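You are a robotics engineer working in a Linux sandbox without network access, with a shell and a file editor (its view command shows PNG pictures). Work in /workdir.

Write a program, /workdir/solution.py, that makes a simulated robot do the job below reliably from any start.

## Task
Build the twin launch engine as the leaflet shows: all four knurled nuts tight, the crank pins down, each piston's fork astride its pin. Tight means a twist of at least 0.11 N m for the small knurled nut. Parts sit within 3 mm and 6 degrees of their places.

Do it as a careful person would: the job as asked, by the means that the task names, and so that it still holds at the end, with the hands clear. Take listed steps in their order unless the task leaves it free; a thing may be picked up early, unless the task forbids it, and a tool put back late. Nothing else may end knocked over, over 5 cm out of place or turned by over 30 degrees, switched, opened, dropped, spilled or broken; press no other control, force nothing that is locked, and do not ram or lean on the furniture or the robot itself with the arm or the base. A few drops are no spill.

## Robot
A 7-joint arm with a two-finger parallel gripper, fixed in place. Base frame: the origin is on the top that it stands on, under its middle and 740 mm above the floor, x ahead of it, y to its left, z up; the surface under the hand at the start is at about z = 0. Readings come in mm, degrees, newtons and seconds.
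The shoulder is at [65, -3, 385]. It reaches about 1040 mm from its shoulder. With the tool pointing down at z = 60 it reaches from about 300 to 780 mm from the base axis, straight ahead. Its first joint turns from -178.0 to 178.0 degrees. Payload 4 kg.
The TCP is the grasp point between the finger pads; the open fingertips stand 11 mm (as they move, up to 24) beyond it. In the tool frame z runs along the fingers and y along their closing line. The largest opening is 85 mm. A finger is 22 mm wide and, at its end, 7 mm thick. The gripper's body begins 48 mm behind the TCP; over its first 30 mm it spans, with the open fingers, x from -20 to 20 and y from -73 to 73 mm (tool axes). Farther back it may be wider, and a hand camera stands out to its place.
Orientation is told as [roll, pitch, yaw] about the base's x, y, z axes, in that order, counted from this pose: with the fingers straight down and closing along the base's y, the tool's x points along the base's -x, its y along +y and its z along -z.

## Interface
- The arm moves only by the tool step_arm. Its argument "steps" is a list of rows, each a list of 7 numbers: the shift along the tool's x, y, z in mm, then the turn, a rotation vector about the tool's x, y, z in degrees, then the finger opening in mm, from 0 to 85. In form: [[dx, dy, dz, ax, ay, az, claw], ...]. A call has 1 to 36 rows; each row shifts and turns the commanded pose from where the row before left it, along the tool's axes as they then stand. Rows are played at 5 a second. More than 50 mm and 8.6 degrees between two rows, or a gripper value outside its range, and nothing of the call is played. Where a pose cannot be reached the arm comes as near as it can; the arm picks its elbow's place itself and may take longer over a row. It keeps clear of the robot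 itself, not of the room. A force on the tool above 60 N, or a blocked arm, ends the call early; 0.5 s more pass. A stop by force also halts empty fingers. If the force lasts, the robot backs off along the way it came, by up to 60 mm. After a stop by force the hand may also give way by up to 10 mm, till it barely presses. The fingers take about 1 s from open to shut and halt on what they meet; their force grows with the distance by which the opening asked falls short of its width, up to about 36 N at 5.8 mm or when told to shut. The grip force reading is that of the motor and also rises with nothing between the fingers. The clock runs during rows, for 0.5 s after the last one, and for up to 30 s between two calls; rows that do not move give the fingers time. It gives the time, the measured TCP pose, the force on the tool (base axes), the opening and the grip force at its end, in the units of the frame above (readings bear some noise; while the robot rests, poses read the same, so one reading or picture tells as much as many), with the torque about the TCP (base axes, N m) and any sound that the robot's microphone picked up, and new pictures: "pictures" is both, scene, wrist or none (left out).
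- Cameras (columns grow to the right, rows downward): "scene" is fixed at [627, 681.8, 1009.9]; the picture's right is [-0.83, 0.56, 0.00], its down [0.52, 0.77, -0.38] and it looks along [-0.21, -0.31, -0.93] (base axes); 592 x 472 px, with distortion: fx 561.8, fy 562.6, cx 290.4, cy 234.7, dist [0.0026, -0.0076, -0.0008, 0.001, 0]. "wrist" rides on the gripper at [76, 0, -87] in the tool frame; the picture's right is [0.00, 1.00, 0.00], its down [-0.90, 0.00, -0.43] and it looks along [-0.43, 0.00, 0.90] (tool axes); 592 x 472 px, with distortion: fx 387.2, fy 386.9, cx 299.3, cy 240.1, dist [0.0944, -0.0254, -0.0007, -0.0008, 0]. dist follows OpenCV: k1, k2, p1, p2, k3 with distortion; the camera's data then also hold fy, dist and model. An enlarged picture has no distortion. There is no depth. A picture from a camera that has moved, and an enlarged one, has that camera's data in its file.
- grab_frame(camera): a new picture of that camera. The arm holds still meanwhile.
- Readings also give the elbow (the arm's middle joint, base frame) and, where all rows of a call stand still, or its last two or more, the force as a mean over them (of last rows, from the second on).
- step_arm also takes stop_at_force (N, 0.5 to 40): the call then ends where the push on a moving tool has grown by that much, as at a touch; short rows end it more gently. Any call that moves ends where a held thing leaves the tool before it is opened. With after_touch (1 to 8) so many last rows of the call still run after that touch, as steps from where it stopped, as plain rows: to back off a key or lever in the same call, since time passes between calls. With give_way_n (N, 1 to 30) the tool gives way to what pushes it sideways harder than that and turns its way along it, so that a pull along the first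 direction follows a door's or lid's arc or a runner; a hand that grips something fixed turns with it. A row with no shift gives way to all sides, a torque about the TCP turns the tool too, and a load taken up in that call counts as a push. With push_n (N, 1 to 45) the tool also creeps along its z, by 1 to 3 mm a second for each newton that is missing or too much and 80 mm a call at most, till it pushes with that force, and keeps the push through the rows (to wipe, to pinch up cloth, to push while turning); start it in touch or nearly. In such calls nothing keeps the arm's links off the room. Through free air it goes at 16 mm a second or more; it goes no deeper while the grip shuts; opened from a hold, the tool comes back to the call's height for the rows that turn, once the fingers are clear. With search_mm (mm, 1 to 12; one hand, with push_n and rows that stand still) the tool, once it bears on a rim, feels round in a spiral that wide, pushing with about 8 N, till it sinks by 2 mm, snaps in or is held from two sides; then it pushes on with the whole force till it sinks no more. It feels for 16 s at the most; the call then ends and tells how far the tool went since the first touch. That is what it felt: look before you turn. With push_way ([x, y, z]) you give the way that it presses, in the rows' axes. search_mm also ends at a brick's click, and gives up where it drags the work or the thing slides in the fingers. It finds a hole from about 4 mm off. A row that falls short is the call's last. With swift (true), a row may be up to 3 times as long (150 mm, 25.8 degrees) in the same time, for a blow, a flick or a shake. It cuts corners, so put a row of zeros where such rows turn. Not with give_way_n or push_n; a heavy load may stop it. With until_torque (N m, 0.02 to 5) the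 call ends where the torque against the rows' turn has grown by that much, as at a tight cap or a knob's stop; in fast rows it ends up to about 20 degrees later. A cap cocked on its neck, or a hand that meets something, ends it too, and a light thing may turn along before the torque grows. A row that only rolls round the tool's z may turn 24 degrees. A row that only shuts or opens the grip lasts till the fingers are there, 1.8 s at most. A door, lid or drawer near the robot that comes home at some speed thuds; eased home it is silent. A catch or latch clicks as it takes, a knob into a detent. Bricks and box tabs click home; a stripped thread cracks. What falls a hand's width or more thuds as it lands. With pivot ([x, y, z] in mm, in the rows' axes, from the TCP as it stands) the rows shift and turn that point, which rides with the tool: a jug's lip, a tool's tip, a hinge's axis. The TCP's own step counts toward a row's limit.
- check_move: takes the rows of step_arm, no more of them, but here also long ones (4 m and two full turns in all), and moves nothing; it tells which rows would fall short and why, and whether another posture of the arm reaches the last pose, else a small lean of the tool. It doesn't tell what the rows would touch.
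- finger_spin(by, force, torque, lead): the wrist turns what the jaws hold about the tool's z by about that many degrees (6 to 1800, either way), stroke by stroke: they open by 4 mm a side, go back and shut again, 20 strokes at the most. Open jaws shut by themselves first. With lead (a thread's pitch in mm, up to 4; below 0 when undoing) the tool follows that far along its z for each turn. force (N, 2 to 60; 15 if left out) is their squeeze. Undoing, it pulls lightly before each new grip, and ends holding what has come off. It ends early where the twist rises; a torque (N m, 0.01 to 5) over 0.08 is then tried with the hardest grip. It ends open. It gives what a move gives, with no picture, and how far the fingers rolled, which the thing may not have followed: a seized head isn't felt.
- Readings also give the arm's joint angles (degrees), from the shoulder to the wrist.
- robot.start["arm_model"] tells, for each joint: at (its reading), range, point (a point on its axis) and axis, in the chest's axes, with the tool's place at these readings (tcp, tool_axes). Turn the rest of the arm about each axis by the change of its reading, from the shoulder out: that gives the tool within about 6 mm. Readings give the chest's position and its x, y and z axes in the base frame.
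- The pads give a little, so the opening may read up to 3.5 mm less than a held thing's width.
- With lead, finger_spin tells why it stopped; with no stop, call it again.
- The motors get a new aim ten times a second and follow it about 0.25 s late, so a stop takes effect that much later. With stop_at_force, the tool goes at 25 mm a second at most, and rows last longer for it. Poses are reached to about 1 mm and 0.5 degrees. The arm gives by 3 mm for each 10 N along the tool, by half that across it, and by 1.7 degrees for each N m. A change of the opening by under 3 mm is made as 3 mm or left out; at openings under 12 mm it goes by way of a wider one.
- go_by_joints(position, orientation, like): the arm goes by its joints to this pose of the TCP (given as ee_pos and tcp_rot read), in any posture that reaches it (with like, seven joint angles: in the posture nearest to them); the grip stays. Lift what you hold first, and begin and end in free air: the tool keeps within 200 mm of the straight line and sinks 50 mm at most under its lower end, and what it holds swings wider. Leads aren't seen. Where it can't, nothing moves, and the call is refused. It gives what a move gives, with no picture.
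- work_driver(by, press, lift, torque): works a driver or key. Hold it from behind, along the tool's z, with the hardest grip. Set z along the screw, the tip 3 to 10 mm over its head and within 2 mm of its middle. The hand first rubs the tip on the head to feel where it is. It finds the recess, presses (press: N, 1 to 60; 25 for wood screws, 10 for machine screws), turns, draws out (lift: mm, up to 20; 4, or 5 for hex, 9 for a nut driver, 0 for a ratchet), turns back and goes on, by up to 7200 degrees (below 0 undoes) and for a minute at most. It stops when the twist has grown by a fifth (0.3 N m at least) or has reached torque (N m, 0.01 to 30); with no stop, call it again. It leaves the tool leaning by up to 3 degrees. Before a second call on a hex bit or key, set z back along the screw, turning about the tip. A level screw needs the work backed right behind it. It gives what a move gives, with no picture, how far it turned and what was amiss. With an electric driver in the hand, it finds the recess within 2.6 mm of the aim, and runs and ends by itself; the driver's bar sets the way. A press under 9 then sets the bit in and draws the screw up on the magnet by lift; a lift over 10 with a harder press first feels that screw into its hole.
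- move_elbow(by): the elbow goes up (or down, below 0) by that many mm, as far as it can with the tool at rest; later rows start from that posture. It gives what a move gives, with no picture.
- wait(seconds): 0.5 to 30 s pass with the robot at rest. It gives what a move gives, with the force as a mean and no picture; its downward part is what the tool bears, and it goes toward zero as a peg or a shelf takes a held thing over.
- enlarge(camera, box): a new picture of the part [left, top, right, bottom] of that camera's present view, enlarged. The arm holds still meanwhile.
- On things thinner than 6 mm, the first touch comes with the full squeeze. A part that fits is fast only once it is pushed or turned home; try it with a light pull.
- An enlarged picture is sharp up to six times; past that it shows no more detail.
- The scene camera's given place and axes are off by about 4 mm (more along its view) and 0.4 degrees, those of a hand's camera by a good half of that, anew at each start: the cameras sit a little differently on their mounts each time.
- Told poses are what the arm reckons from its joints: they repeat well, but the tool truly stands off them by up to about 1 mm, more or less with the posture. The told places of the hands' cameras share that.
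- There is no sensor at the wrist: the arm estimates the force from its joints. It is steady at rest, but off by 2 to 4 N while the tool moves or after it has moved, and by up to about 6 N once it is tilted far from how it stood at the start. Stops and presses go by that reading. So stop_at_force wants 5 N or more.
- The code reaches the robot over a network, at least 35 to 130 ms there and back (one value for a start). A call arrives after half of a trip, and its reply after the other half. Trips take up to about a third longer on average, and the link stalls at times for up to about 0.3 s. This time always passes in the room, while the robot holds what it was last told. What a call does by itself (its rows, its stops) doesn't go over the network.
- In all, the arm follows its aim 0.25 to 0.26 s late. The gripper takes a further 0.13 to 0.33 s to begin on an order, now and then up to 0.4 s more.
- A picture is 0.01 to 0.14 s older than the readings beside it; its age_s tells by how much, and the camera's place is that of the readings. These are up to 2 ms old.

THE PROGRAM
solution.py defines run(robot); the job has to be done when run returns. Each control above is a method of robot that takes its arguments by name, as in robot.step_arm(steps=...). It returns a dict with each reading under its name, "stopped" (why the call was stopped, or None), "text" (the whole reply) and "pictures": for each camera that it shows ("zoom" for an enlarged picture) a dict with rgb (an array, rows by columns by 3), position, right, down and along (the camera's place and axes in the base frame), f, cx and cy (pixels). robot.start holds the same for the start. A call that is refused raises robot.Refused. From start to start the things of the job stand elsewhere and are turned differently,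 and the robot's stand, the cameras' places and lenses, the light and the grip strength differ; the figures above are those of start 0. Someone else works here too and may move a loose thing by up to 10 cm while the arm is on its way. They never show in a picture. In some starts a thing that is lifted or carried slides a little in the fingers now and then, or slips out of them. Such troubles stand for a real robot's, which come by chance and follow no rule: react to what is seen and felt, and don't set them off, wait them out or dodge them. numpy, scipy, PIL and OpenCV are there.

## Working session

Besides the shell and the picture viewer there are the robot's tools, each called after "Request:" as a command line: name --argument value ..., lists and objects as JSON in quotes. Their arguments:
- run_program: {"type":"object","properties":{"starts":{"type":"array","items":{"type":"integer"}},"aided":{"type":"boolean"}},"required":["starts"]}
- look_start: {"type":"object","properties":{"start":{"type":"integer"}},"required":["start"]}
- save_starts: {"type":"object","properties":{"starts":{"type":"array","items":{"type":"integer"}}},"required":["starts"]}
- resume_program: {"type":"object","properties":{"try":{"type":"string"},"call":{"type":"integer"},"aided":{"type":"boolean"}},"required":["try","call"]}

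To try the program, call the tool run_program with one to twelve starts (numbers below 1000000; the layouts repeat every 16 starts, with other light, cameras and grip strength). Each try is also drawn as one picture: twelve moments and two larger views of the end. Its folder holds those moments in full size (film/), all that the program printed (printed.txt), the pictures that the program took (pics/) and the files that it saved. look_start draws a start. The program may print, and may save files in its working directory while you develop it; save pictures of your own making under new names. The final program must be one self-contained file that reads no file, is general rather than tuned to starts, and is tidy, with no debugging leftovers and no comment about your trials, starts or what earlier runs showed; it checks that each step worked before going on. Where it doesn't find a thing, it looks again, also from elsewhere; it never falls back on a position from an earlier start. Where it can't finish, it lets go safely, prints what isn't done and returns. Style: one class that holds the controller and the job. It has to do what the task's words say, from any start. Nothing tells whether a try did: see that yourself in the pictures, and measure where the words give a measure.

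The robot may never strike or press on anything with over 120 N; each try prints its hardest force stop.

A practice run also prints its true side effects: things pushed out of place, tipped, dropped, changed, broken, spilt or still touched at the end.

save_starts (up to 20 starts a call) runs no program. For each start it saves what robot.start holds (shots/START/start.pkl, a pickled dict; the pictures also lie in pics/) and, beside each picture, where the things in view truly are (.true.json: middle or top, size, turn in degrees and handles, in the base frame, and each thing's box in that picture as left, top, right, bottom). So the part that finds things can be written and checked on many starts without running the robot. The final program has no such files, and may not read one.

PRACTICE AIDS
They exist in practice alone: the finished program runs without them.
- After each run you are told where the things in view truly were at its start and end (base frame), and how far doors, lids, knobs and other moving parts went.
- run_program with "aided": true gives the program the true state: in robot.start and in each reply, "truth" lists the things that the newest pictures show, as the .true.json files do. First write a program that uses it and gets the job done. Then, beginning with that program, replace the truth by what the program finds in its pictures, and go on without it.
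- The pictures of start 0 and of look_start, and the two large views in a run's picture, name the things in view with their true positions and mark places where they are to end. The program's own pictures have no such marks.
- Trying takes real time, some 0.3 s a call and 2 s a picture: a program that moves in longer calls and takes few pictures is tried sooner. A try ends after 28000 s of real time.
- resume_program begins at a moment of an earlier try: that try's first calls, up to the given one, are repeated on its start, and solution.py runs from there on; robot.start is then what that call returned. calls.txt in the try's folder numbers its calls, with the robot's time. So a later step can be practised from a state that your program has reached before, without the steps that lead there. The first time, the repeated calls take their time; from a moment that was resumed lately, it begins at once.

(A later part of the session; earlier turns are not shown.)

```bash
cd /workdir; cat src/30_sight.py src/35_search.py
```

```text
# ---------------------------------------------------------------- pictures

def make_view(picture, mount=np.eye(4)):
    """A picture with its camera's pose and the edge data that the fits use."""
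    left, _, right = np.linalg.svd(np.array([picture["right"], picture["down"], picture["along"]]).T)
    told = frame(picture["position"], left @ right)
    view = Record(rgb=picture["rgb"], told=told, pose=told @ mount, f=picture["f"], blockers=[],
                  centre=np.array([picture["cx"], picture["cy"]]), size=np.array(picture["rgb"].shape[1::-1]))
    smooth = cv2.GaussianBlur(np.sqrt(view.rgb.astype(np.float32) + 8), (0, 0), 0.9)
    gx, gy = cv2.Sobel(smooth, -1, 1, 0, scale=1 / 8), cv2.Sobel(smooth, -1, 0, 1, scale=1 / 8)
    view.tensor = np.dstack([(gx * gx - gy * gy).sum(2), 2 * (gx * gy).sum(2)])
    view.noise = max(0.04, float(np.sqrt(np.median((gx * gx + gy * gy).sum(2)))))
    view.gaps = view.tints = None
    return view


def project(view, points):
    local = within(view.pose, points)
    return local[..., :2] / np.maximum(local[..., 2:], 1.0) * view.f + view.centre


def inside(view, pixels, border=3):
    half = (view.size - 1) / 2
    return (np.abs(pixels[..., 0] - half[0]) < half[0] - border) & (np.abs(pixels[..., 1] - half[1]) < half[1] - border)


def pixels_per_mm(view, point):
    return view.f / length(point - view.pose[:3, 3])


def on_level(view, pixels, height):
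    """Where the rays through pixels meet a level plane."""
    ways = np.insert((np.asarray(pixels) - view.centre) / view.f, 2, 1, -1) @ view.pose[:3, :3].T
    return view.pose[:3, 3] + ways * (height - view.pose[2, 3]) / np.minimum(ways[..., 2:], -0.05)


def edge_gaps(view):
    """For eight edge directions, each pixel's distance from the nearest such edge."""
    if view.gaps is None:
        strength = np.sqrt(length(view.tensor)) / view.noise
        normal = np.arctan2(view.tensor[..., 1], view.tensor[..., 0]) / 2
        dx, dy = [(50 * strength * f(normal)).astype(np.int16) for f in (np.cos, np.sin)]
        edges = cv2.Canny(dx, dy, 140, 230, L2gradient=True) > 0
        bins = [edges & (np.cos(2 * (normal - k * np.pi / 8)) > 0.65) for k in range(8)]
        view.gaps = np.stack([np.minimum(4 * cv2.distanceTransform(np.uint8(~b), cv2.DIST_L2, 3), 255)
                              for b in bins]).astype(np.uint8)
    return view.gaps


def blocked(view, points, blockers, swell=0.0):
    """Which points are hidden from the camera by the given things or the view's own blockers."""
    result = np.zeros(len(points), bool)
    eye = view.pose[:3, 3]
    for thing, extra in [(t, swell) for t in blockers] + [(t, swell + 1) for t in view.blockers]:
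        result |= hidden(thing.shape, within(thing.pose, points), within(thing.pose, eye), extra)
    return result


def seen_edges(view, shape, pose, blockers, spacing=0.0):
    """The points, directions and spacing of the shape's edges that this view can show."""
    spacing = max(spacing, 2 / pixels_per_mm(view, carry(pose, shape.middle)))
    every = int(spacing / shape.step) | 1
    points, ways, shows = outline(shape, within(pose, view.pose[:3, 3]), every)
    points, ways = carry(pose, points[shows]), ways[shows[0]] @ pose[:3, :3].T
    shows = inside(view, project(view, points))
    shows[shows] = ~blocked(view, points[shows], blockers)
    return points[shows], ways[shows], shape.step * every


def find_edges(view, points, ways, spacing, reach):
    """Looks across each model edge, up to about reach mm, for the picture's three likeliest edges.

    Gives their offsets in mm and strengths, and the way in space that the offsets measure.
    """
    local = within(view.pose, points)
    scale = view.f / np.maximum(local[:, 2], 1.0)
    pixels = project(view, points)
    along = (project(view, points + 0.1 * ways) - pixels) * 10
    normal = unit(along)[:, ::-1] * (-1, 1)
    reach = max(reach * np.median(scale), 1.5)
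    steps = np.arange(-int(1.6 * reach) - 2, int(1.6 * reach) + 3)
    at = (pixels[:, None] + steps[:, None] * normal[:, None]).astype(np.float32)
    tensor = cv2.remap(view.tensor, at[..., 0], at[..., 1], cv2.INTER_LINEAR)
    nx, ny = normal[:, :1], normal[:, 1:]
    edge = np.sqrt(np.maximum(tensor[..., 0] * (nx * nx - ny * ny) + tensor[..., 1] * 2 * nx * ny, 0))
    before, here, after = edge[:, :-2], edge[:, 1:-1], edge[:, 2:]
    offset = steps[1:-1] + np.clip((before - after) / np.minimum(2 * (before - 2 * here + after), -1e-9), -0.5, 0.5)
    contrast = np.maximum(here - 1.5 * view.noise, 0) * ((here >= before) & (here > after))
    strength = contrast / (contrast + 0.25)
    best = np.arange(len(points))[:, None], np.argsort(-strength / (1 + (offset / reach) ** 2), 1)[:, :3]
    across = np.c_[normal, -(normal * local[:, :2]).sum(1) / np.maximum(local[:, 2], 1.0)] @ view.pose[:3, :3].T
    return Record(offset=offset[best] / scale[:, None], strength=strength[best], across=across,
                  extent=spacing * np.minimum(length(along) / scale, 1), blur=np.hypot(0.25, 0.7 / scale))


def best_step(rows, found, prior, strayed, reach):
    """The change of the unknowns that lays most model edges on found ones, tried from many sides.

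    Each row tells how an edge point moves across its edge with the unknowns.
    """
    offset, strength, extent, blur = (np.concatenate([getattr(f, name) for f in found])
                                      for name in ("offset", "strength", "extent", "blur"))
    scatter = np.linalg.inv(rows.T @ (rows * extent[:, None]) / (extent.sum() + 1) * 5 / reach ** 2 + prior)
    steps = np.random.default_rng(0).normal(size=(1 if reach < 0.5 else 16, len(prior)))
    steps = steps @ np.linalg.cholesky(scatter).T * (np.arange(len(steps)) > 0)[:, None]
    for width in reach * np.array([0.6, 0.45, 0.35, 0.25, 0.2, 0.15, 0.15]):
        miss = offset - (steps @ rows.T)[..., None]
        match = strength / (1 + miss ** 2 / (2 * blur ** 2 + width ** 2)[:, None]) ** 2
        share = match ** 3
        miss, match = (miss * share).sum(2) / (share.sum(2) + 1e-30), match.max(2)
        weight = match * extent / blur ** 2
        normal = (rows.T * weight[:, None]) @ rows + prior
        pull = (weight * miss) @ rows - (steps + strayed) @ prior
        steps = steps + np.linalg.solve(normal, pull[..., None])[..., 0]
    best = np.argmax(match @ extent - 0.25 * ((steps + strayed) @ prior * (steps + strayed)).sum(1))
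    return Record(step=steps[best], score=match[best] @ extent / (extent.sum() + 10), extent=extent.sum())


def leeway(position, tilt, axes=np.eye(3)):
    """A prior for fit(): how far (mm, degrees) a pose may stray along and about the given axes."""
    spreads = np.r_[np.broadcast_to(position, 3), np.radians(np.broadcast_to(tilt, 3))]
    both = np.kron(np.eye(2), axes)
    return both @ np.diag(spreads ** -2.0) @ both.T


FREE, LEVEL = leeway(10, 30), leeway(10, (0.02, 0.02, 30))
COARSE, FINE = (4, 2, 1, 0.4), (1.5, 0.8, 0.4)


def fit(views, shape, start, blockers=(), prior=FREE, reaches=FINE, calibrate=False):
    """Moves a shape till its edges lie on the pictures' edges.

    Each of several views may be shifted a little, since the arm stands off its told poses.
    To calibrate, the hand camera's seat on its mount is fitted too.
    """
    common = 12 if calibrate else 6
    slack = [0.5] * 3 * len(views) * (len(views) > 1)
    prior = block_diag(prior, np.diag(np.r_[([2.0] * 3 + [0.004] * 3) * calibrate, slack] ** -2))
    unknowns = np.zeros(len(prior))
    result = Record(score=0.0, extent=0.0)
    for reach in reaches:
        pose, rows, found = nudged(start, unknowns[:6]), [], []
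        for number, view in enumerate(views):
            own = slice(common + 3 * number, common + 3 * number + 3)
            if calibrate:
                view.pose = view.told @ nudged(np.eye(4), unknowns[6:12])
            points, ways, spacing = seen_edges(view, shape, shift(*unknowns[own]) @ pose if slack else pose,
                                               blockers, reach * (1 + calibrate))
            if len(points):
                found.append(find_edges(view, points, ways, spacing, reach))
                across = found[-1].across
                local = across @ view.pose[:3, :3]
                rows.append(np.zeros((len(points), len(unknowns))))
                rows[-1][:, :6] = np.c_[across, np.cross(points - pose[:3, 3], across)]
                if calibrate:
                    rows[-1][:, 6:12] = -np.c_[local, np.cross(within(view.pose, points), local)]
                if slack:
                    rows[-1][:, own] = across
        if rows:
            result = best_step(np.vstack(rows), found, prior, unknowns, reach)
            unknowns += result.step
    result.pose = nudged(start, unknowns[:6])
    result.mount = nudged(np.eye(4), unknowns[6:12]) if calibrate else None
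    return result


def sweep(views, shape, poses, offsets, tolerance, budget=120):
    """Rough edge score of every pose at every offset from it: an array, poses by offsets."""
    poses = np.asarray(poses)
    total, count = np.zeros((len(poses), len(offsets))), np.full((len(poses), 1), 0.3 * budget)
    every = max(1, (len(shape.edges) + len(shape.flanks)) // (2 * budget))
    middle = carry(poses[0], shape.middle)
    for view in views:
        gaps, scale = edge_gaps(view), pixels_per_mm(view, middle)
        worth = np.exp(-0.5 * (np.arange(256) / (4 * max(tolerance * scale, 1))) ** 2).astype(np.float32)
        moves = np.round(project(view, middle + offsets) - project(view, middle)).astype(int) @ (1, view.size[0])
        points, ways, shows = outline(shape, [within(p, view.pose[:3, 3]) for p in poses], every)
        points = points @ poses[:, :3, :3].transpose(0, 2, 1) + poses[:, None, :3, 3]
        pixels = project(view, points)
        along = project(view, points + ways @ poses[:, :3, :3].transpose(0, 2, 1)) - pixels
        bins = np.round(np.arctan2(along[..., 0], -along[..., 1]) * 8 / np.pi).astype(int) % 8
        places = np.round(pixels).astype(int) @ (1, view.size[0]) + bins * view.size.prod()
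        weights = np.float32(length(along) / scale * shows * inside(view, pixels))
        count += weights.sum(1, keepdims=True)
        for number, weight in enumerate(weights):
            used = weight > 0
            total[number] += weight[used] @ worth.take(gaps.take(places[number, used, None] + moves, mode="clip"))
    return total / count


def best_of(scores, poses, offsets, count):
    """The best offset of each of the count best poses."""
    return [shift(*offsets[scores[k].argmax()]) @ poses[k] for k in np.argsort(-scores.max(1))[:count]]


def red_patches(view, height):
    """The middles of the picture's maroon patches on a level plane, the largest first."""
    red, green, blue = np.moveaxis(cv2.blur(view.rgb, (3, 3)).astype(float), 2, 0)
    labels, count = ndimage.label(ndimage.binary_closing((red > 1.7 * green + 8) & (red > 1.5 * blue), iterations=2))
    patches = []
    for number in range(1, count + 1):
        pixels = np.argwhere(labels == number)[:, ::-1]
        middle = on_level(view, pixels.mean(0), height)
        patches.append((len(pixels) / pixels_per_mm(view, middle) ** 2, middle))
    return [middle for area, middle in sorted(patches, key=lambda patch: -patch[0]) if area > 1500]



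# ---------------------------------------------------------------- searching

CELL = 2.0
AREA = np.arange(-600, 601, CELL), np.arange(-222, 351, CELL)


def colours_at(view, points):
    """The picture's colours at points in space, and which of the points are in it."""
    pixels = project(view, points)
    at = np.clip(np.round(pixels), 0, view.size - 1).astype(int)
    return view.rgb[at[..., 1], at[..., 0]].astype(np.float32) + 4, inside(view, pixels)


def find_leaflet(views, kit):
    """The leaflet's pose: the one with paper just inside its border and the green mat outside."""
    borders = [carry(LEAFLET_SLOPE, np.vstack([grid(spread(200, 25), [-gap], [0]),
                                               grid([-213 - gap, 213 + gap], np.arange(10, 200, 20), [0])]))
               for gap in (8, -8)]
    best = np.array([0, 220, 0])
    for reach, step in (((180, 90, 36), (9, 6, 2)), ((10, 8, 3), (2, 2, 0.5))):
        trials = best + grid(*[np.arange(-r, r + 0.1, s) for r, s in zip(reach, step)])
        axes = Rotation.from_euler("z", trials[:, 2:], degrees=True).as_matrix().transpose(0, 2, 1)
        outer, inner = (carry(kit, border @ axes + trials[:, None] * (1, 1, 0)) for border in borders)
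        score = 0
        for view in views:
            (outside, shown), (paper, also) = colours_at(view, outer), colours_at(view, inner)
            contrast = np.log(paper / outside)
            greener = np.minimum(contrast[..., 0] - contrast[..., 1], contrast[..., 0] / 2)
            score += (np.clip(greener / 0.1, -1, 1) * (shown & also)).sum(1)
        best = trials[score >= score.max() - 1].mean(0)
    return kit @ shift(*best[:2], 0) @ turn(Z, best[2])


def wood_colour(views, kit):
    points = carry(kit, grid(np.arange(-350, 351, 10), np.arange(-180, -60, 10), [BOARD_TOP]))
    return np.median(np.vstack([colours[shown] for colours, shown in (colours_at(v, points) for v in views)]), 0)


def tints(colours, wood):
    """How much yellower and how much redder than the board's wood the colours are."""
    red, green, blue = np.moveaxis(np.log(colours / wood), -1, 0)
    return green - blue, red - green


def colour_match(views, shape, pose, blockers, wood):
    """How well the pictures bear out the colours of a shape at a pose, from 0 to 1."""
    looks = {"brass": lambda yellow, red: np.minimum(yellow / 0.25, 3 - red / 0.2),
             "red": lambda yellow, red: red / 0.4,
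             "stave": lambda yellow, red: red / 0.2,
             "steel": lambda yellow, red: np.minimum(2 - yellow / 0.2, 3 - np.abs(red) / 0.15)}
    agreed = {colour: [] for colour in looks}
    for view in views:
        points = carry(pose, shape.skin)
        colours, shown = colours_at(view, points)
        shown &= ~hidden(shape, shape.skin, within(pose, view.pose[:3, 3])) & ~blocked(view, points, blockers)
        for colour, look in looks.items():
            agreed[colour] += list(np.clip(look(*tints(colours[shown & (shape.colours == colour)], wood)), 0, 1))
    return min([np.mean(values) for values in agreed.values() if len(values) > 12], default=0.5)


def loose_edges(view, things):
    """The picture's strong edges that belong to none of the known things, and where these hide it."""
    edges = np.uint8(length(view.tensor) > max(0.5, 5 * view.noise) ** 2)
    cover = np.zeros_like(edges)
    for thing in [*things, *view.blockers]:
        scale = min(pixels_per_mm(view, carry(thing.pose, thing.shape.middle)), view.f / view.pose[2, 3] * 1.3)
        solids = thing.shape.solids
        if thing.kind in ("board", "bed"):
            solids = [solid for solid in solids if solid.colour == "label"]
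            for pixel in project(view, seen_edges(view, thing.shape, thing.pose, ())[0]).astype(int):
                cv2.circle(edges, pixel, int(2.5 * scale + 1), 0, -1)
        for solid in solids:
            points = carry(thing.pose, solid_edges(solid, solid.half[:2].max() / 3)[0])
            points = points[within(view.pose, points)[:, 2] > 10]
            if len(points):
                hull = cv2.convexHull(np.clip(project(view, points), -9000, 9000).astype(np.int32))
                margin = 8 if thing.kind in ("hand", "leaflet", "stand") else 2.2
                cv2.polylines(cover, [hull], True, 1, int(2 * margin * scale) + 1)
                cv2.fillConvexPoly(cover, hull, 1)
    return edges * (1 - cover), cover


def chart(views, things, kit, wood):
    """Maps of the work area: unexplained edges that all views show, what none shows, and the cloth."""
    cells = carry(kit, grid(*AREA, [18]))
    least, total, yellow, seen = np.ones(len(cells)), *np.zeros((3, len(cells)))
    for view in views:
        pixels = project(view, cells)
        shown = np.flatnonzero(inside(view, pixels))
        if len(shown):
            edges, cover = loose_edges(view, things)
            column, row = pixels[shown].astype(int).T
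            blur = 3.5 * pixels_per_mm(view, cells[shown].mean(0))
            density, covered = (cv2.GaussianBlur(np.float32(layer), (0, 0), blur)[row, column]
                                for layer in (edges, cover))
            shown, density = shown[covered < 0.4], density[covered < 0.4] * blur / 8
            least[shown] = np.minimum(least[shown], density)
            total[shown] += density
            yellow[shown] += tints(colours_at(view, cells[shown] - 12 * Z)[0], wood)[0]
            seen[shown] += 1
    least, total, yellow, seen = (layer.reshape(len(AREA[0]), -1) for layer in (least, total, yellow, seen))
    busy = np.sqrt(least * total / np.maximum(seen, 1))
    labels, _ = ndimage.label(ndimage.binary_opening(yellow > 0.3 * seen, np.ones((7, 7))))
    cloth = (labels > 0) & (np.bincount(labels.ravel())[labels] * CELL ** 2 > 5000)
    busy[ndimage.binary_dilation(ndimage.binary_fill_holes(cloth), iterations=3)] = 0
    return Record(busy=busy - ndimage.grey_opening(busy, (int(220 / CELL), 1)), unseen=seen == 0, cloth=cloth)


def cell_of(points):
    return tuple(np.clip(np.round((points[..., k] - AREA[k][0]) / CELL), 0, len(AREA[k]) - 1).astype(int)
                 for k in (0, 1))


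def spots_in(busy):
    """The places, in the kit's frame, where the map shows something."""
    smooth = ndimage.gaussian_filter(busy, 2.5)
    cells, spots = grid(*AREA, [0]), np.zeros((0, 3))
    for number in sorted(np.flatnonzero(smooth > 0.075), key=lambda n: -smooth.flat[n]):
        if (length(spots - cells[number]) > 21).all():
            spots = np.vstack([spots, cells[number]])
    return spots


@lru_cache(None)
def attitudes(kind, odd):
    """How a part may lie, plainly or also oddly: poses with its middle over the origin and its foot at 0."""
    part, shape = PARTS[kind], SHAPES[kind]
    lengthwise = frame((0, 0, 0), np.roll(np.eye(3), -part.axis, 0)) if part.axis != 1 else turn(Z, -90)
    poses = []
    for pitch, roll in itertools.product(*part.lies_oddly) if odd else part.lies:
        span = 180 if part.ends_alike and pitch == 0 and roll % 180 == 0 else 360
        reach = shape.radius * (np.cos(np.radians(pitch)) if part.round else 1)
        for yaw in np.linspace(0, span, int(np.radians(span) * reach / 4.5) + 1, endpoint=False):
            pose = turn(Z, yaw) @ turn(Y, -pitch) @ turn(X, roll) @ lengthwise @ shift(*-shape.middle)
            poses.append(shift(0, 0, -carry(pose, shape.edges)[:, 2].min()) @ pose)
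    return np.array(poses)


def best_views(views, point, things, count):
    """The views that show a place, the most unlike ones first."""
    around = point + grid([-12, 12], [-12, 12], [0])
    rated = [(view, (inside(view, project(view, around), 12) & ~blocked(view, around, things)).mean())
             for view in views if inside(view, project(view, point))]
    chosen = []
    while rated and len(chosen) < count:
        ways = [unit(view.pose[:3, 3] - point) for view in chosen]
        worth = [share * min([length(unit(view.pose[:3, 3] - point) - way) + 0.05 for way in ways] + [0.5])
                 for view, share in rated]
        chosen.append(rated.pop(int(np.argmax(worth)))[0])
    return chosen


def likely_poses(views, kind, spot, area, things, kit, odd):
    """The poses of a part near a spot that a quick look favours, each with its rough score."""
    shape, poses = SHAPES[kind], attitudes(kind, odd)
    cells = grid(*[np.arange(-21, 22, 3.0 if shape.radius > 20 else 2.0)] * 2, [0])
    cells = cells[length(cells) < 22]
    marks = shape.middle + 0.8 * (shape.edges[np.argsort(shape.edges[:, PARTS[kind].axis], kind="stable")]
                                  - shape.middle)[np.linspace(0, len(shape.edges) - 1, 14).astype(int)]
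    marks = marks @ poses[:, :3, :3].transpose(0, 2, 1) + poses[:, None, :3, 3]
    rows = len(AREA[1])
    at = np.round(marks[..., :2] / CELL).astype(int) @ (rows, 1) + np.dot((rows, 1), cell_of(spot + cells))[:, None, None]
    filled = np.minimum(area.busy / 0.06, 1).astype(np.float32)
    fits = ((filled.take(at, mode="clip").mean(2) > 0.45)
            & (np.maximum(filled, area.unseen).take(at, mode="clip").mean(2) > 0.82))
    if not fits.any():
        return []
    around = carry(kit, spot + cells[::7])
    ground = [height_under(things, around).min(), height_under(things, around).max()]
    levels = np.linspace(*ground, 1 + int((ground[1] - ground[0] + 3) / (6 if odd else 12)))
    offsets = np.vstack([cells[fits.any(1)] + level * Z for level in levels]) @ kit[:3, :3].T
    poses = kit @ shift(*spot) @ poses[fits.any(0)]
    scores = sweep(best_views(views, carry(kit, spot + 20 * Z), things, 3), shape, poses, offsets, 1.6, 50)
    return list(zip(np.sort(scores.max(1))[::-1], best_of(scores, poses, offsets, 3)))


def height_under(things, points):
    """The height of the board, bed or mat at the points."""
    heights = np.zeros(len(points))
    for thing in things:
        for solid in thing.shape.solids[:2] if thing.kind in ("board", "bed") else ():
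            local = within(thing.pose @ solid.pose, points)
            over = (np.abs(local[:, :2]) < solid.half[:2]).all(1)
            heights[over] = np.maximum(heights[over], solid.pose[2, 3] + solid.half[2])
    return heights


def judge(views, shape, pose, things, wood, prior, reaches):
    """A fit, with its worth by edges and colours."""
    found = fit(views, shape, pose, things, prior, reaches)
    found.colour = colour_match(views, shape, found.pose, things, wood)
    found.worth = found.score * min(1.0, 0.45 + found.colour)
    return found
```

```bash
cd /workdir; cat src/50_arm.py src/60_find.py
```

```text
class EngineBuilder:
    """The controller and the job."""

    def __init__(self, robot):
        self.robot = robot
        self.take_in(robot.start)
        self.aim = self.tool
        self.claw = FULL_OPENING
        self.mount = np.eye(4)
        self.kit = self.wood = self.held = self.grasp = self.width = None
        self.things = [self.new_thing("stand", np.eye(4))]
        self.last_seen = None

    @staticmethod
    def new_thing(kind, pose, shape=None):
        return Record(kind=kind, shape=shape or SHAPES[kind], pose=pose, seat=None, failures=0)

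    def others(self, thing):
        return [other for other in self.things if other is not thing and other is not self.held]

    def loose(self, kind=None):
        return [t for t in self.things if t.kind in PARTS and t.seat is None and kind in (None, t.kind)]

    def fitted(self, kind):
        return [t for t in self.things if t.kind == kind and (t.seat or kind == "bed")]

    # ------------------------------------------------------------ the arm

    def take_in(self, reply):
        self.reply = reply
        axes = Rotation.from_euler("xyz", reply["tcp_rot"], degrees=True).as_matrix()
        self.tool = frame(reply["ee_pos"], axes) @ FINGERS_DOWN
        self.joints = np.array(reply["joint angles"], float)
        self.opening = float(reply["opening"])

    def call(self, control, **arguments):
        """Calls a control of the robot. Losing the held part interrupts whatever was going on."""
        self.take_in(getattr(self.robot, control)(**arguments))
        if self.reply["stopped"]:
            self.aim = self.tool
        if self.held:
            self.held.pose = self.tool @ self.grasp
            if "left the tool" in self.reply["text"] or not self.grip_holds():
                thing, self.held = self.held, None
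                self.forget(thing)
                self.last_seen = thing.pose[:3, 3]
                raise InterruptedError(f"the {thing.kind} slipped out of the fingers")
        return self.reply

    def grip_holds(self):
        return -4.5 < self.opening - self.width < 3

    def rows_to(self, start, goal, stride):
        """Rows of step_arm for a straight move, stride mm at most in each."""
        way, swing = goal[:3, 3] - start[:3, 3], turn_vector(start[:3, :3].T @ goal[:3, :3])
        count = int(max(1, np.ceil(length(way) / stride), np.ceil(length(swing) / min(8, 1 + stride / 3))))
        return [[*map(float, way / count @ (start @ turn(swing, k / count))[:3, :3]),
                 *map(float, swing / count), float(self.claw)] for k in range(count)]

    def move(self, goal, stride=20, **options):
        """Moves the tool straight to a pose. Tells whether it got there without a stop."""
        rows = self.rows_to(self.aim, goal, stride)
        for first in range(0, len(rows), 36):
            reply = self.call("step_arm", steps=rows[first:first + 36], **options)
            if reply["stopped"] or "out of reach" in reply["text"]:
                self.aim = self.tool
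                return False
        self.aim = goal
        return True

    def set_claw(self, opening):
        self.claw = float(np.clip(opening, 0, FULL_OPENING))
        self.call("step_arm", steps=[[0, 0, 0, 0, 0, 0, self.claw]] * 3)

    def hand(self, tool):
        return self.new_thing("hand", tool, hand_shape(round(self.opening)))

    # ------------------------------------------------------------ room to move

    def room(self, points, skip=None, most=40.0):
        """Each point's distance from the mat and the known things."""
        result = np.minimum(points[:, 2], most)
        low, high = points.min(0) - most, points.max(0) + most
        for thing in self.others(skip):
            middle = carry(thing.pose, thing.shape.middle)
            if length(np.clip(middle, low, high) - middle) < thing.shape.radius:
                local = within(thing.pose, points)
                near = np.flatnonzero(solid_distance(thing.shape.bounds, local) < result)
                if len(near):
                    result[near] = np.minimum(result[near], distance(thing.shape, local[near]))
        return result

    def hand_room(self, tool, opening, skip=None):
        shape = hand_shape(round(opening))
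        return (self.room(carry(tool, shape.probes), skip, 20.0) - shape.room).min()

    def arm_room(self, joints):
        elbow, wrist, tool = arm_links(joints)
        spine = np.vstack([np.linspace(elbow, wrist, 8), np.linspace(wrist, carry(tool, -230 * Z), 3)])
        return self.room(spine, most=80.0).min() - 50

    def posture(self, tool):
        """The cost and the joint angles of the handiest posture for a pose, or None."""
        return next((found for found in postures(tool) if self.arm_room(found[1]) > 5), None)

    def load_points(self):
        """Points on the hand and on what it holds, in the tool's frame."""
        points = hand_shape(round(self.opening)).probes[::3]
        return np.vstack([points, carry(self.grasp, self.held.shape.points[::4])]) if self.held else points

    def line_is_clear(self, start, goal):
        """Whether a straight move keeps clear, or at least comes no nearer to things than its ends."""
        points, way = self.load_points(), goal[:3, 3] - start[:3, 3]
        rooms = [self.room(carry(start, points) + share * way, most=8.0).min()
                 for share in np.linspace(0, 1, 2 + int(length(way) / 15))]
        return min(rooms) > min(5, rooms[0] - 0.5, rooms[-1] - 0.5)

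    def swing_is_clear(self, start, first, last):
        """Whether hand, load and arm keep well clear on a joint move from a tool pose."""
        points, origin = self.load_points(), arm_links(first)[2][:3, 3]
        floor = 95 if length(arm_links(last)[2][:3, 3] - origin) > 90 else 30
        for share in np.linspace(0, 1, 4 + int(np.abs(last - first).max() / 5)):
            joints = first + share * (last - first)
            placed = carry(arm_links(joints)[2], points) + (start[:3, 3] - origin) * (1 - share)
            if placed[:, 2].min() < floor or self.room(placed, most=16.0).min() < 15 or self.arm_room(joints) < 0:
                return False
        return True

    def swing(self, goal, joints):
        angles = Rotation.from_matrix((goal @ FINGERS_DOWN)[:3, :3]).as_euler("xyz", degrees=True)
        try:
            reply = self.call("go_by_joints", position=goal[:3, 3].tolist(), orientation=angles.tolist(),
                              like=joints.tolist())
        except self.robot.Refused:
            return False
        if not reply["stopped"]:
            self.aim = goal
        return not reply["stopped"]

    def raised(self, tool, height):
        """The pose lifted to a height, and drawn in or out as far as the arm needs for that."""
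        if tool[2, 3] > height - 5:
            return tool
        inward = unit((SHOULDER - tool[:3, 3]) * (1, 1, 0))
        for drawn in (0, 30, -30, 60, -60, 100, 150):
            lifted = shift(*(drawn * inward + (height - tool[2, 3]) * Z)) @ tool
            if postures(lifted) and self.line_is_clear(tool, lifted):
                return lifted
        return tool

    def travel(self, goal):
        """Takes the tool to a pose in free air: up as far as needed, across, and down."""
        final = self.posture(goal)
        for height in (0, 120, 150, 180, 210, 250, 290, 340, 400, 480) if final else ():
            up, over = self.raised(self.aim, height), self.raised(goal, height)
            first, last = (min((q for _, q in postures(tool)), key=lambda q: length(q - near), default=near)
                           for tool, near in ((up, self.joints), (over, final[1])))
            if self.swing_is_clear(up, self.joints if up is self.aim else first, last):
                if up is not self.aim and not self.move(up):
                    return False
                if self.swing(over, last):
                    return over is goal or self.move(goal)
                if self.reply["stopped"]:
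                    return False
        return False

    # ------------------------------------------------------------ looking

    def snap(self, points=None, camera="wrist"):
        """An enlarged picture that holds the points, or the camera's whole view."""
        lens = self.robot.start["pictures"][camera]
        size = np.array(lens["rgb"].shape[1::-1])
        low, high = np.zeros(2), size
        if points is not None:
            eye = Record(pose=self.tool @ CAMERA @ self.mount, f=lens["f"], centre=np.array([lens["cx"], lens["cy"]]))
            pixels = np.clip(project(eye, points), 0, size)
            half = size / 2 * np.clip(((np.ptp(pixels, axis=0) + 16) / size).max(), 1 / 6, 1)
            middle = np.clip((pixels.min(0) + pixels.max(0)) / 2, half, size - half)
            low, high = middle - half, middle + half
        picture = self.robot.enlarge(camera=camera, box=[int(edge) for edge in (*low, *high)])["pictures"]["zoom"]
        if camera != "wrist":
            return make_view(picture)
        view = make_view(picture, self.mount)
        view.tool = view.told @ inverse(CAMERA)
        view.blockers = [self.hand(view.tool)]
        return view

    def snap_thing(self, thing, margin=5.0):
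        """A picture of a thing, taken once the arm has come to rest."""
        self.call("wait", seconds=0.5)
        points = carry(thing.pose, thing.shape.edges)
        return self.snap(np.vstack([points + margin * side * way for side in BOTH for way in (X, Y)]))

    def eye_poses(self, eye, target, yaws=range(0, 360, 30)):
        """Tool poses, with their costs, that have the camera at a place and the target in its clear view."""
        outward = unit((eye - SHOULDER) * (1, 1, 0))
        for lean, yaw in itertools.product((0, 15, -15, 30, 45), yaws):
            camera = frame(eye, (turn(np.cross(outward, Z), lean) @ turn(Z, yaw) @ FINGERS_DOWN @ CAMERA)[:3, :3])
            right, down, along = within(camera, target)
            if along > 0 and abs(right) < 0.3 * along and -0.3 * along < down < 0.15 * along:
                yield abs(lean) / 40 + np.hypot(right, down) / along, camera @ inverse(CAMERA)

    def go_to_best(self, options):
        """Travels to the handiest of some tool poses, each given with a cost of its own."""
        rated = []
        for cost, tool in sorted(options, key=lambda option: option[0]):
            reached = self.posture(tool)
            if reached and self.hand_room(tool, self.opening) > 12:
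                rated.append((cost + reached[0] + np.abs(reached[1] - self.joints).max() / 300, tool))
            if len(rated) > 12:
                break
        return any(self.travel(tool) for _, tool in sorted(rated, key=lambda option: option[0])[:3])

    def look_from(self, eye, target, yaws=range(0, 360, 30)):
        return self.go_to_best(self.eye_poses(eye, target, yaws))

    def look_at(self, points, far, earlier=(), skip=None):
        """Brings the camera to where it sees the points well, and from a side unlike the earlier views'."""
        target, options = points.mean(0), []
        points = points[::1 + len(points) // 40]
        for slant, heading, extra in itertools.product((22, 38, 8), range(0, 360, 30), (0, 70)):
            way = carry(turn(Z, heading) @ turn(Y, slant), Z)
            eye = target + (far + extra) * way
            unseen = blocked(Record(pose=shift(*eye), blockers=[]), points, self.others(skip)).mean()
            like = sum(max(0, 1 - angle_between(way, unit(view.pose[:3, 3] - target)) / 45) for view in earlier)
            options += [(cost + 5 * unseen + 5 * like + extra / 100 + abs(slant - 25) / 40, tool)
                        for cost, tool in self.eye_poses(eye, target, [heading + 180, heading + 90, heading - 90, heading])]
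        return self.go_to_best(options)

    # ------------------------------------------------------------ finding the kit

    def spot_kit(self, view):
        """The kit's rough pose if this picture shows it."""
        whole = make_shape(SHAPES["bed"].solids[:5] + SHAPES["board"].solids + SHAPES["rests"].solids, 3.0)
        offsets = grid(*[np.arange(-48, 49, 4)] * 2, [0])
        found = []
        for middle in red_patches(view, 40)[:3]:
            poses = [shift(*middle[:2], 0) @ turn(Z, yaw) for yaw in range(0, 360, 2)]
            for pose in best_of(sweep([view], whole, poses, offsets, 4, 250), poses, offsets, 3):
                found.append(fit([view], whole, pose, prior=leeway((20, 20, 1), (0.02, 0.02, 5)), reaches=(8, 5, 3)))
        best = max(found, key=lambda result: result.score, default=None)
        return best.pose if best and best.score > 0.33 else None

    def find_kit(self):
        """Finds the engine bed, and calibrates the hand camera on it."""
        self.move(self.raised(self.aim, 400))
        scene = self.snap(camera="scene")
        pose = self.spot_kit(scene)
        for heading in (15, 50, -20, 80, -50):
            place = turn(Z, heading)
            if pose is None and self.look_from(carry(place, [420, 0, 560]), carry(place, [520, 0, 0])):
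                pose = self.spot_kit(self.snap())
        if pose is None:
            raise RuntimeError("the engine bed was not found")
        self.place_kit(pose, [scene])
        bed, views, target = SHAPES["bed"], [], carry(pose, 50 * Z)
        for yaw, height in zip(np.arange(0, 360, 60), (225, 340) * 3):
            if self.look_from(target + carry(turn(Z, yaw), [-0.4 * height, 0, height]), target, [yaw]):
                views.append(self.snap_thing(self.things[1]))
        level = leeway((10, 10, 0.01), (0.01, 0.01, 2))
        rough = max((fit(views, bed, shift(x, y, -pose[2, 3]) @ pose, prior=level, reaches=(6, 5))
                     for x, y in grid([-7, 0, 7], [-7, 0, 7])), key=lambda result: result.score)
        found = fit(views, bed, rough.pose, (), leeway((4, 4, 0.3), (0.005, 0.005, 1.2)), (5, 4, 3, 2, 1, 0.4), True)
        log("kit", found.score, found.pose[:3, 3], found.mount[:3, 3], turn_vector(found.mount[:3, :3]))
        if found.score < 0.3:
            raise RuntimeError("the engine bed could not be measured")
        self.mount = found.mount
        self.place_kit(found.pose, [scene, self.snap(camera="scene")])

    def place_kit(self, pose, views):
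        """Enters the kit, with its tall parts in their holders till they have been looked for."""
        self.kit = pose
        self.things[1:] = [self.new_thing(kind, pose) for kind in ("bed", "board", "rests")]
        self.things.append(self.new_thing("leaflet", find_leaflet(views, pose)))
        self.things += [self.new_thing(kind, pose @ shift(*at)) for kind, at in STOWED]

    # ------------------------------------------------------------ finding the parts

    def overview(self):
        """Pictures that show every place of the work area from at least two sides."""
        views, stations = [], np.arange(-380, 381, 190)
        for side, stations in ((70, stations), (-130, stations[::-1])):
            for station in stations:
                target = carry(self.kit, [station, -10, 0])
                wanted = carry(self.kit, [station, side, 450])
                inward = unit((SHOULDER - wanted) * (1, 1, 0))
                if any(self.look_from(wanted + drawn * inward, target) for drawn in (0, 50, -50, 100, 160)):
                    views += [self.snap(carry(self.kit, grid([station - 115, station + 115], across, [0, 40])))
                              for across in ([-240, 0], [-10, 230])]
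        return views

    def views_around(self, place, half=140):
        """Pictures of the surroundings of a place from three sides."""
        views = []
        for _ in range(3):
            if self.look_at(place * (1, 1, 0) + grid([-40, 40], [-40, 40], [20]), 2.8 * half, views):
                views += [self.snap(place * (1, 1, 0) + grid([-8 * a, half * a], [-8 * b, half * b], [0, 40]))
                          for a in BOTH for b in BOTH]
        return views

    def missing(self):
        counts = {kind: part.count - sum(t.kind == kind for t in self.things) for kind, part in PARTS.items()}
        return {kind: count for kind, count in counts.items() if count > 0}

    def forget(self, thing):
        self.things = [other for other in self.things if other is not thing]

    def roll_call(self, views):
        """Forgets the loose parts that are no longer where the pictures should show them."""
        for thing in self.loose():
            shown = best_views(views, carry(thing.pose, thing.shape.middle), self.others(thing), 3)
            if shown and thing is not self.held:
                found = judge(shown, thing.shape, thing.pose, self.others(thing), self.wood, leeway(1.5, 2), (2.5, 1))
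                if found.extent > 4 * thing.shape.radius and (found.worth < 0.17 or found.colour < 0.2):
                    log("gone", thing.kind, found.score, found.colour, found.extent)
                    self.forget(thing)

    def search(self, views):
        """Looks for the missing parts in the pictures, the large ones first."""
        self.roll_call(views)
        area = chart(views, self.things, self.kit, self.wood)
        if area.cloth.sum() > 3000 and not any(thing.kind == "cloth" for thing in self.things):
            low, high = np.percentile(grid(*AREA)[area.cloth.ravel()], (6, 94), axis=0)
            folds = make_shape([box("cloth", (low[0], high[0]), (low[1], high[1]), (0, 20))], 8.0)
            self.things.append(self.new_thing("cloth", self.kit, folds))
        for kind, count in self.missing().items():
            for found in self.candidates(views, area, kind, spots_in(area.busy), count):
                log("found", kind, within(self.kit, found.middle), lean_of(kind, found.pose), found.rough, found.score, found.colour)
                self.things.append(self.new_thing(kind, found.pose))
                taken = np.zeros_like(area.unseen)
                taken[cell_of(within(self.kit, carry(found.pose, SHAPES[kind].points)))] = True
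                taken = ndimage.binary_dilation(taken, iterations=3)
                area.busy[taken], area.unseen[taken] = 0, True

    def candidates(self, views, area, kind, spots, count):
        """The best few poses at which the pictures show a kind of part."""
        shape, results, chosen = SHAPES[kind], [], []
        known = [thing for thing in self.others(None) if thing.kind != "cloth"]
        for odd in (False, True):
            guesses = [g for spot in spots for g in likely_poses(views, kind, spot, area, known, self.kit, odd)]
            tried = []
            for rough, pose in sorted(guesses, key=lambda guess: -guess[0]):
                middle = carry(pose, shape.middle)
                if rough > 0.42 and len(tried) < 4 * count + 8 and sum(length(middle - m) < 10 for m in tried) < 2:
                    tried.append(middle)
                    found = judge(best_views(views, middle, known, 4), shape, pose, known, self.wood,
                                  leeway(4, 10), (3, 1.5, 0.8))
                    found.rough, found.middle = rough, carry(found.pose, shape.middle)
                    if self.room(carry(found.pose, shape.skin[::3]) + 2 * Z, most=5.0).mean() > 1.5:
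                        results.append(found)
            chosen = []
            for found in sorted(results, key=lambda result: -result.worth * result.rough):
                apart = all((distance(shape, within(other.pose, carry(found.pose, shape.skin))) < 1).mean() < 0.1
                            for other in chosen)
                if apart and found.worth * found.rough > 0.125 and found.colour > 0.25:
                    chosen.append(found)
            if sum(found.worth * found.rough > 0.18 for found in chosen) >= count:
                break
        return chosen[:count]

    def survey(self):
        views = self.overview()
        if self.wood is None:
            self.wood = wood_colour(views, self.kit)
        self.search(views)

    def look_for_missing(self):
        """Searches around where a part was last seen, then everywhere, while one is unaccounted for."""
        place, self.last_seen = self.last_seen, None
        self.move(self.raised(self.aim, self.aim[2, 3] + 30))
        self.set_claw(FULL_OPENING)
        if place is not None:
            self.search(self.views_around(place))
        if self.missing():
            self.survey()

    def measure(self, thing, views, reaches=COARSE):
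        """The best fit of a loose part near its known pose, also turned over or tilted."""
        shape, part, others = thing.shape, PARTS[thing.kind], self.others(thing)
        middle = carry(thing.pose, shape.middle)
        turns = [np.eye(4)]
        if thing.kind == "crank":
            turns += [turn(thing.pose[:3, 0], roll) for roll in (-40, 40, 180)]
        elif shape.radius < 40:
            turns += [turn(way, 18 * side) for way in (X, Y) for side in BOTH]
            if thing.kind != "nut":
                turns.append(turn(thing.pose[:3, 1], 180))
        starts = [shift(*middle) @ turned @ shift(*-middle) @ thing.pose for turned in turns]
        fits = [judge(views, shape, start, others, self.wood, leeway(4, 12), reaches) for start in starts]
        log("  measure", [round(f.worth, 2) for f in fits])
        best = max(fits, key=lambda found: found.worth)
        level = squared(thing.kind, best.pose)
        if level is not None:
            level = judge(views, shape, level, others, self.wood, LEVEL, FINE)
            log("  level", level.worth, lean_of(thing.kind, best.pose))
            best = level if level.worth > 0.92 * best.worth else best
        return best

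    def inspect(self, thing):
        """Measures a loose part by a close look from two sides."""
        views, points = [], carry(thing.pose, thing.shape.points)
        for _ in range(2):
            if self.look_at(points, 165 + thing.shape.radius, views, thing):
                views.append(self.snap_thing(thing, 9))
        found = self.measure(thing, views)
        log("inspect", thing.kind, len(views), within(self.kit, found.pose[:3, 3]), lean_of(thing.kind, found.pose), found.score, found.colour, misfit(thing.kind, found.pose, thing.pose))
        if found.worth < 0.2:
            self.forget(thing)
            self.last_seen = thing.pose[:3, 3]
            raise InterruptedError(f"the {thing.kind} is no longer where it was")
        thing.pose = found.pose
```

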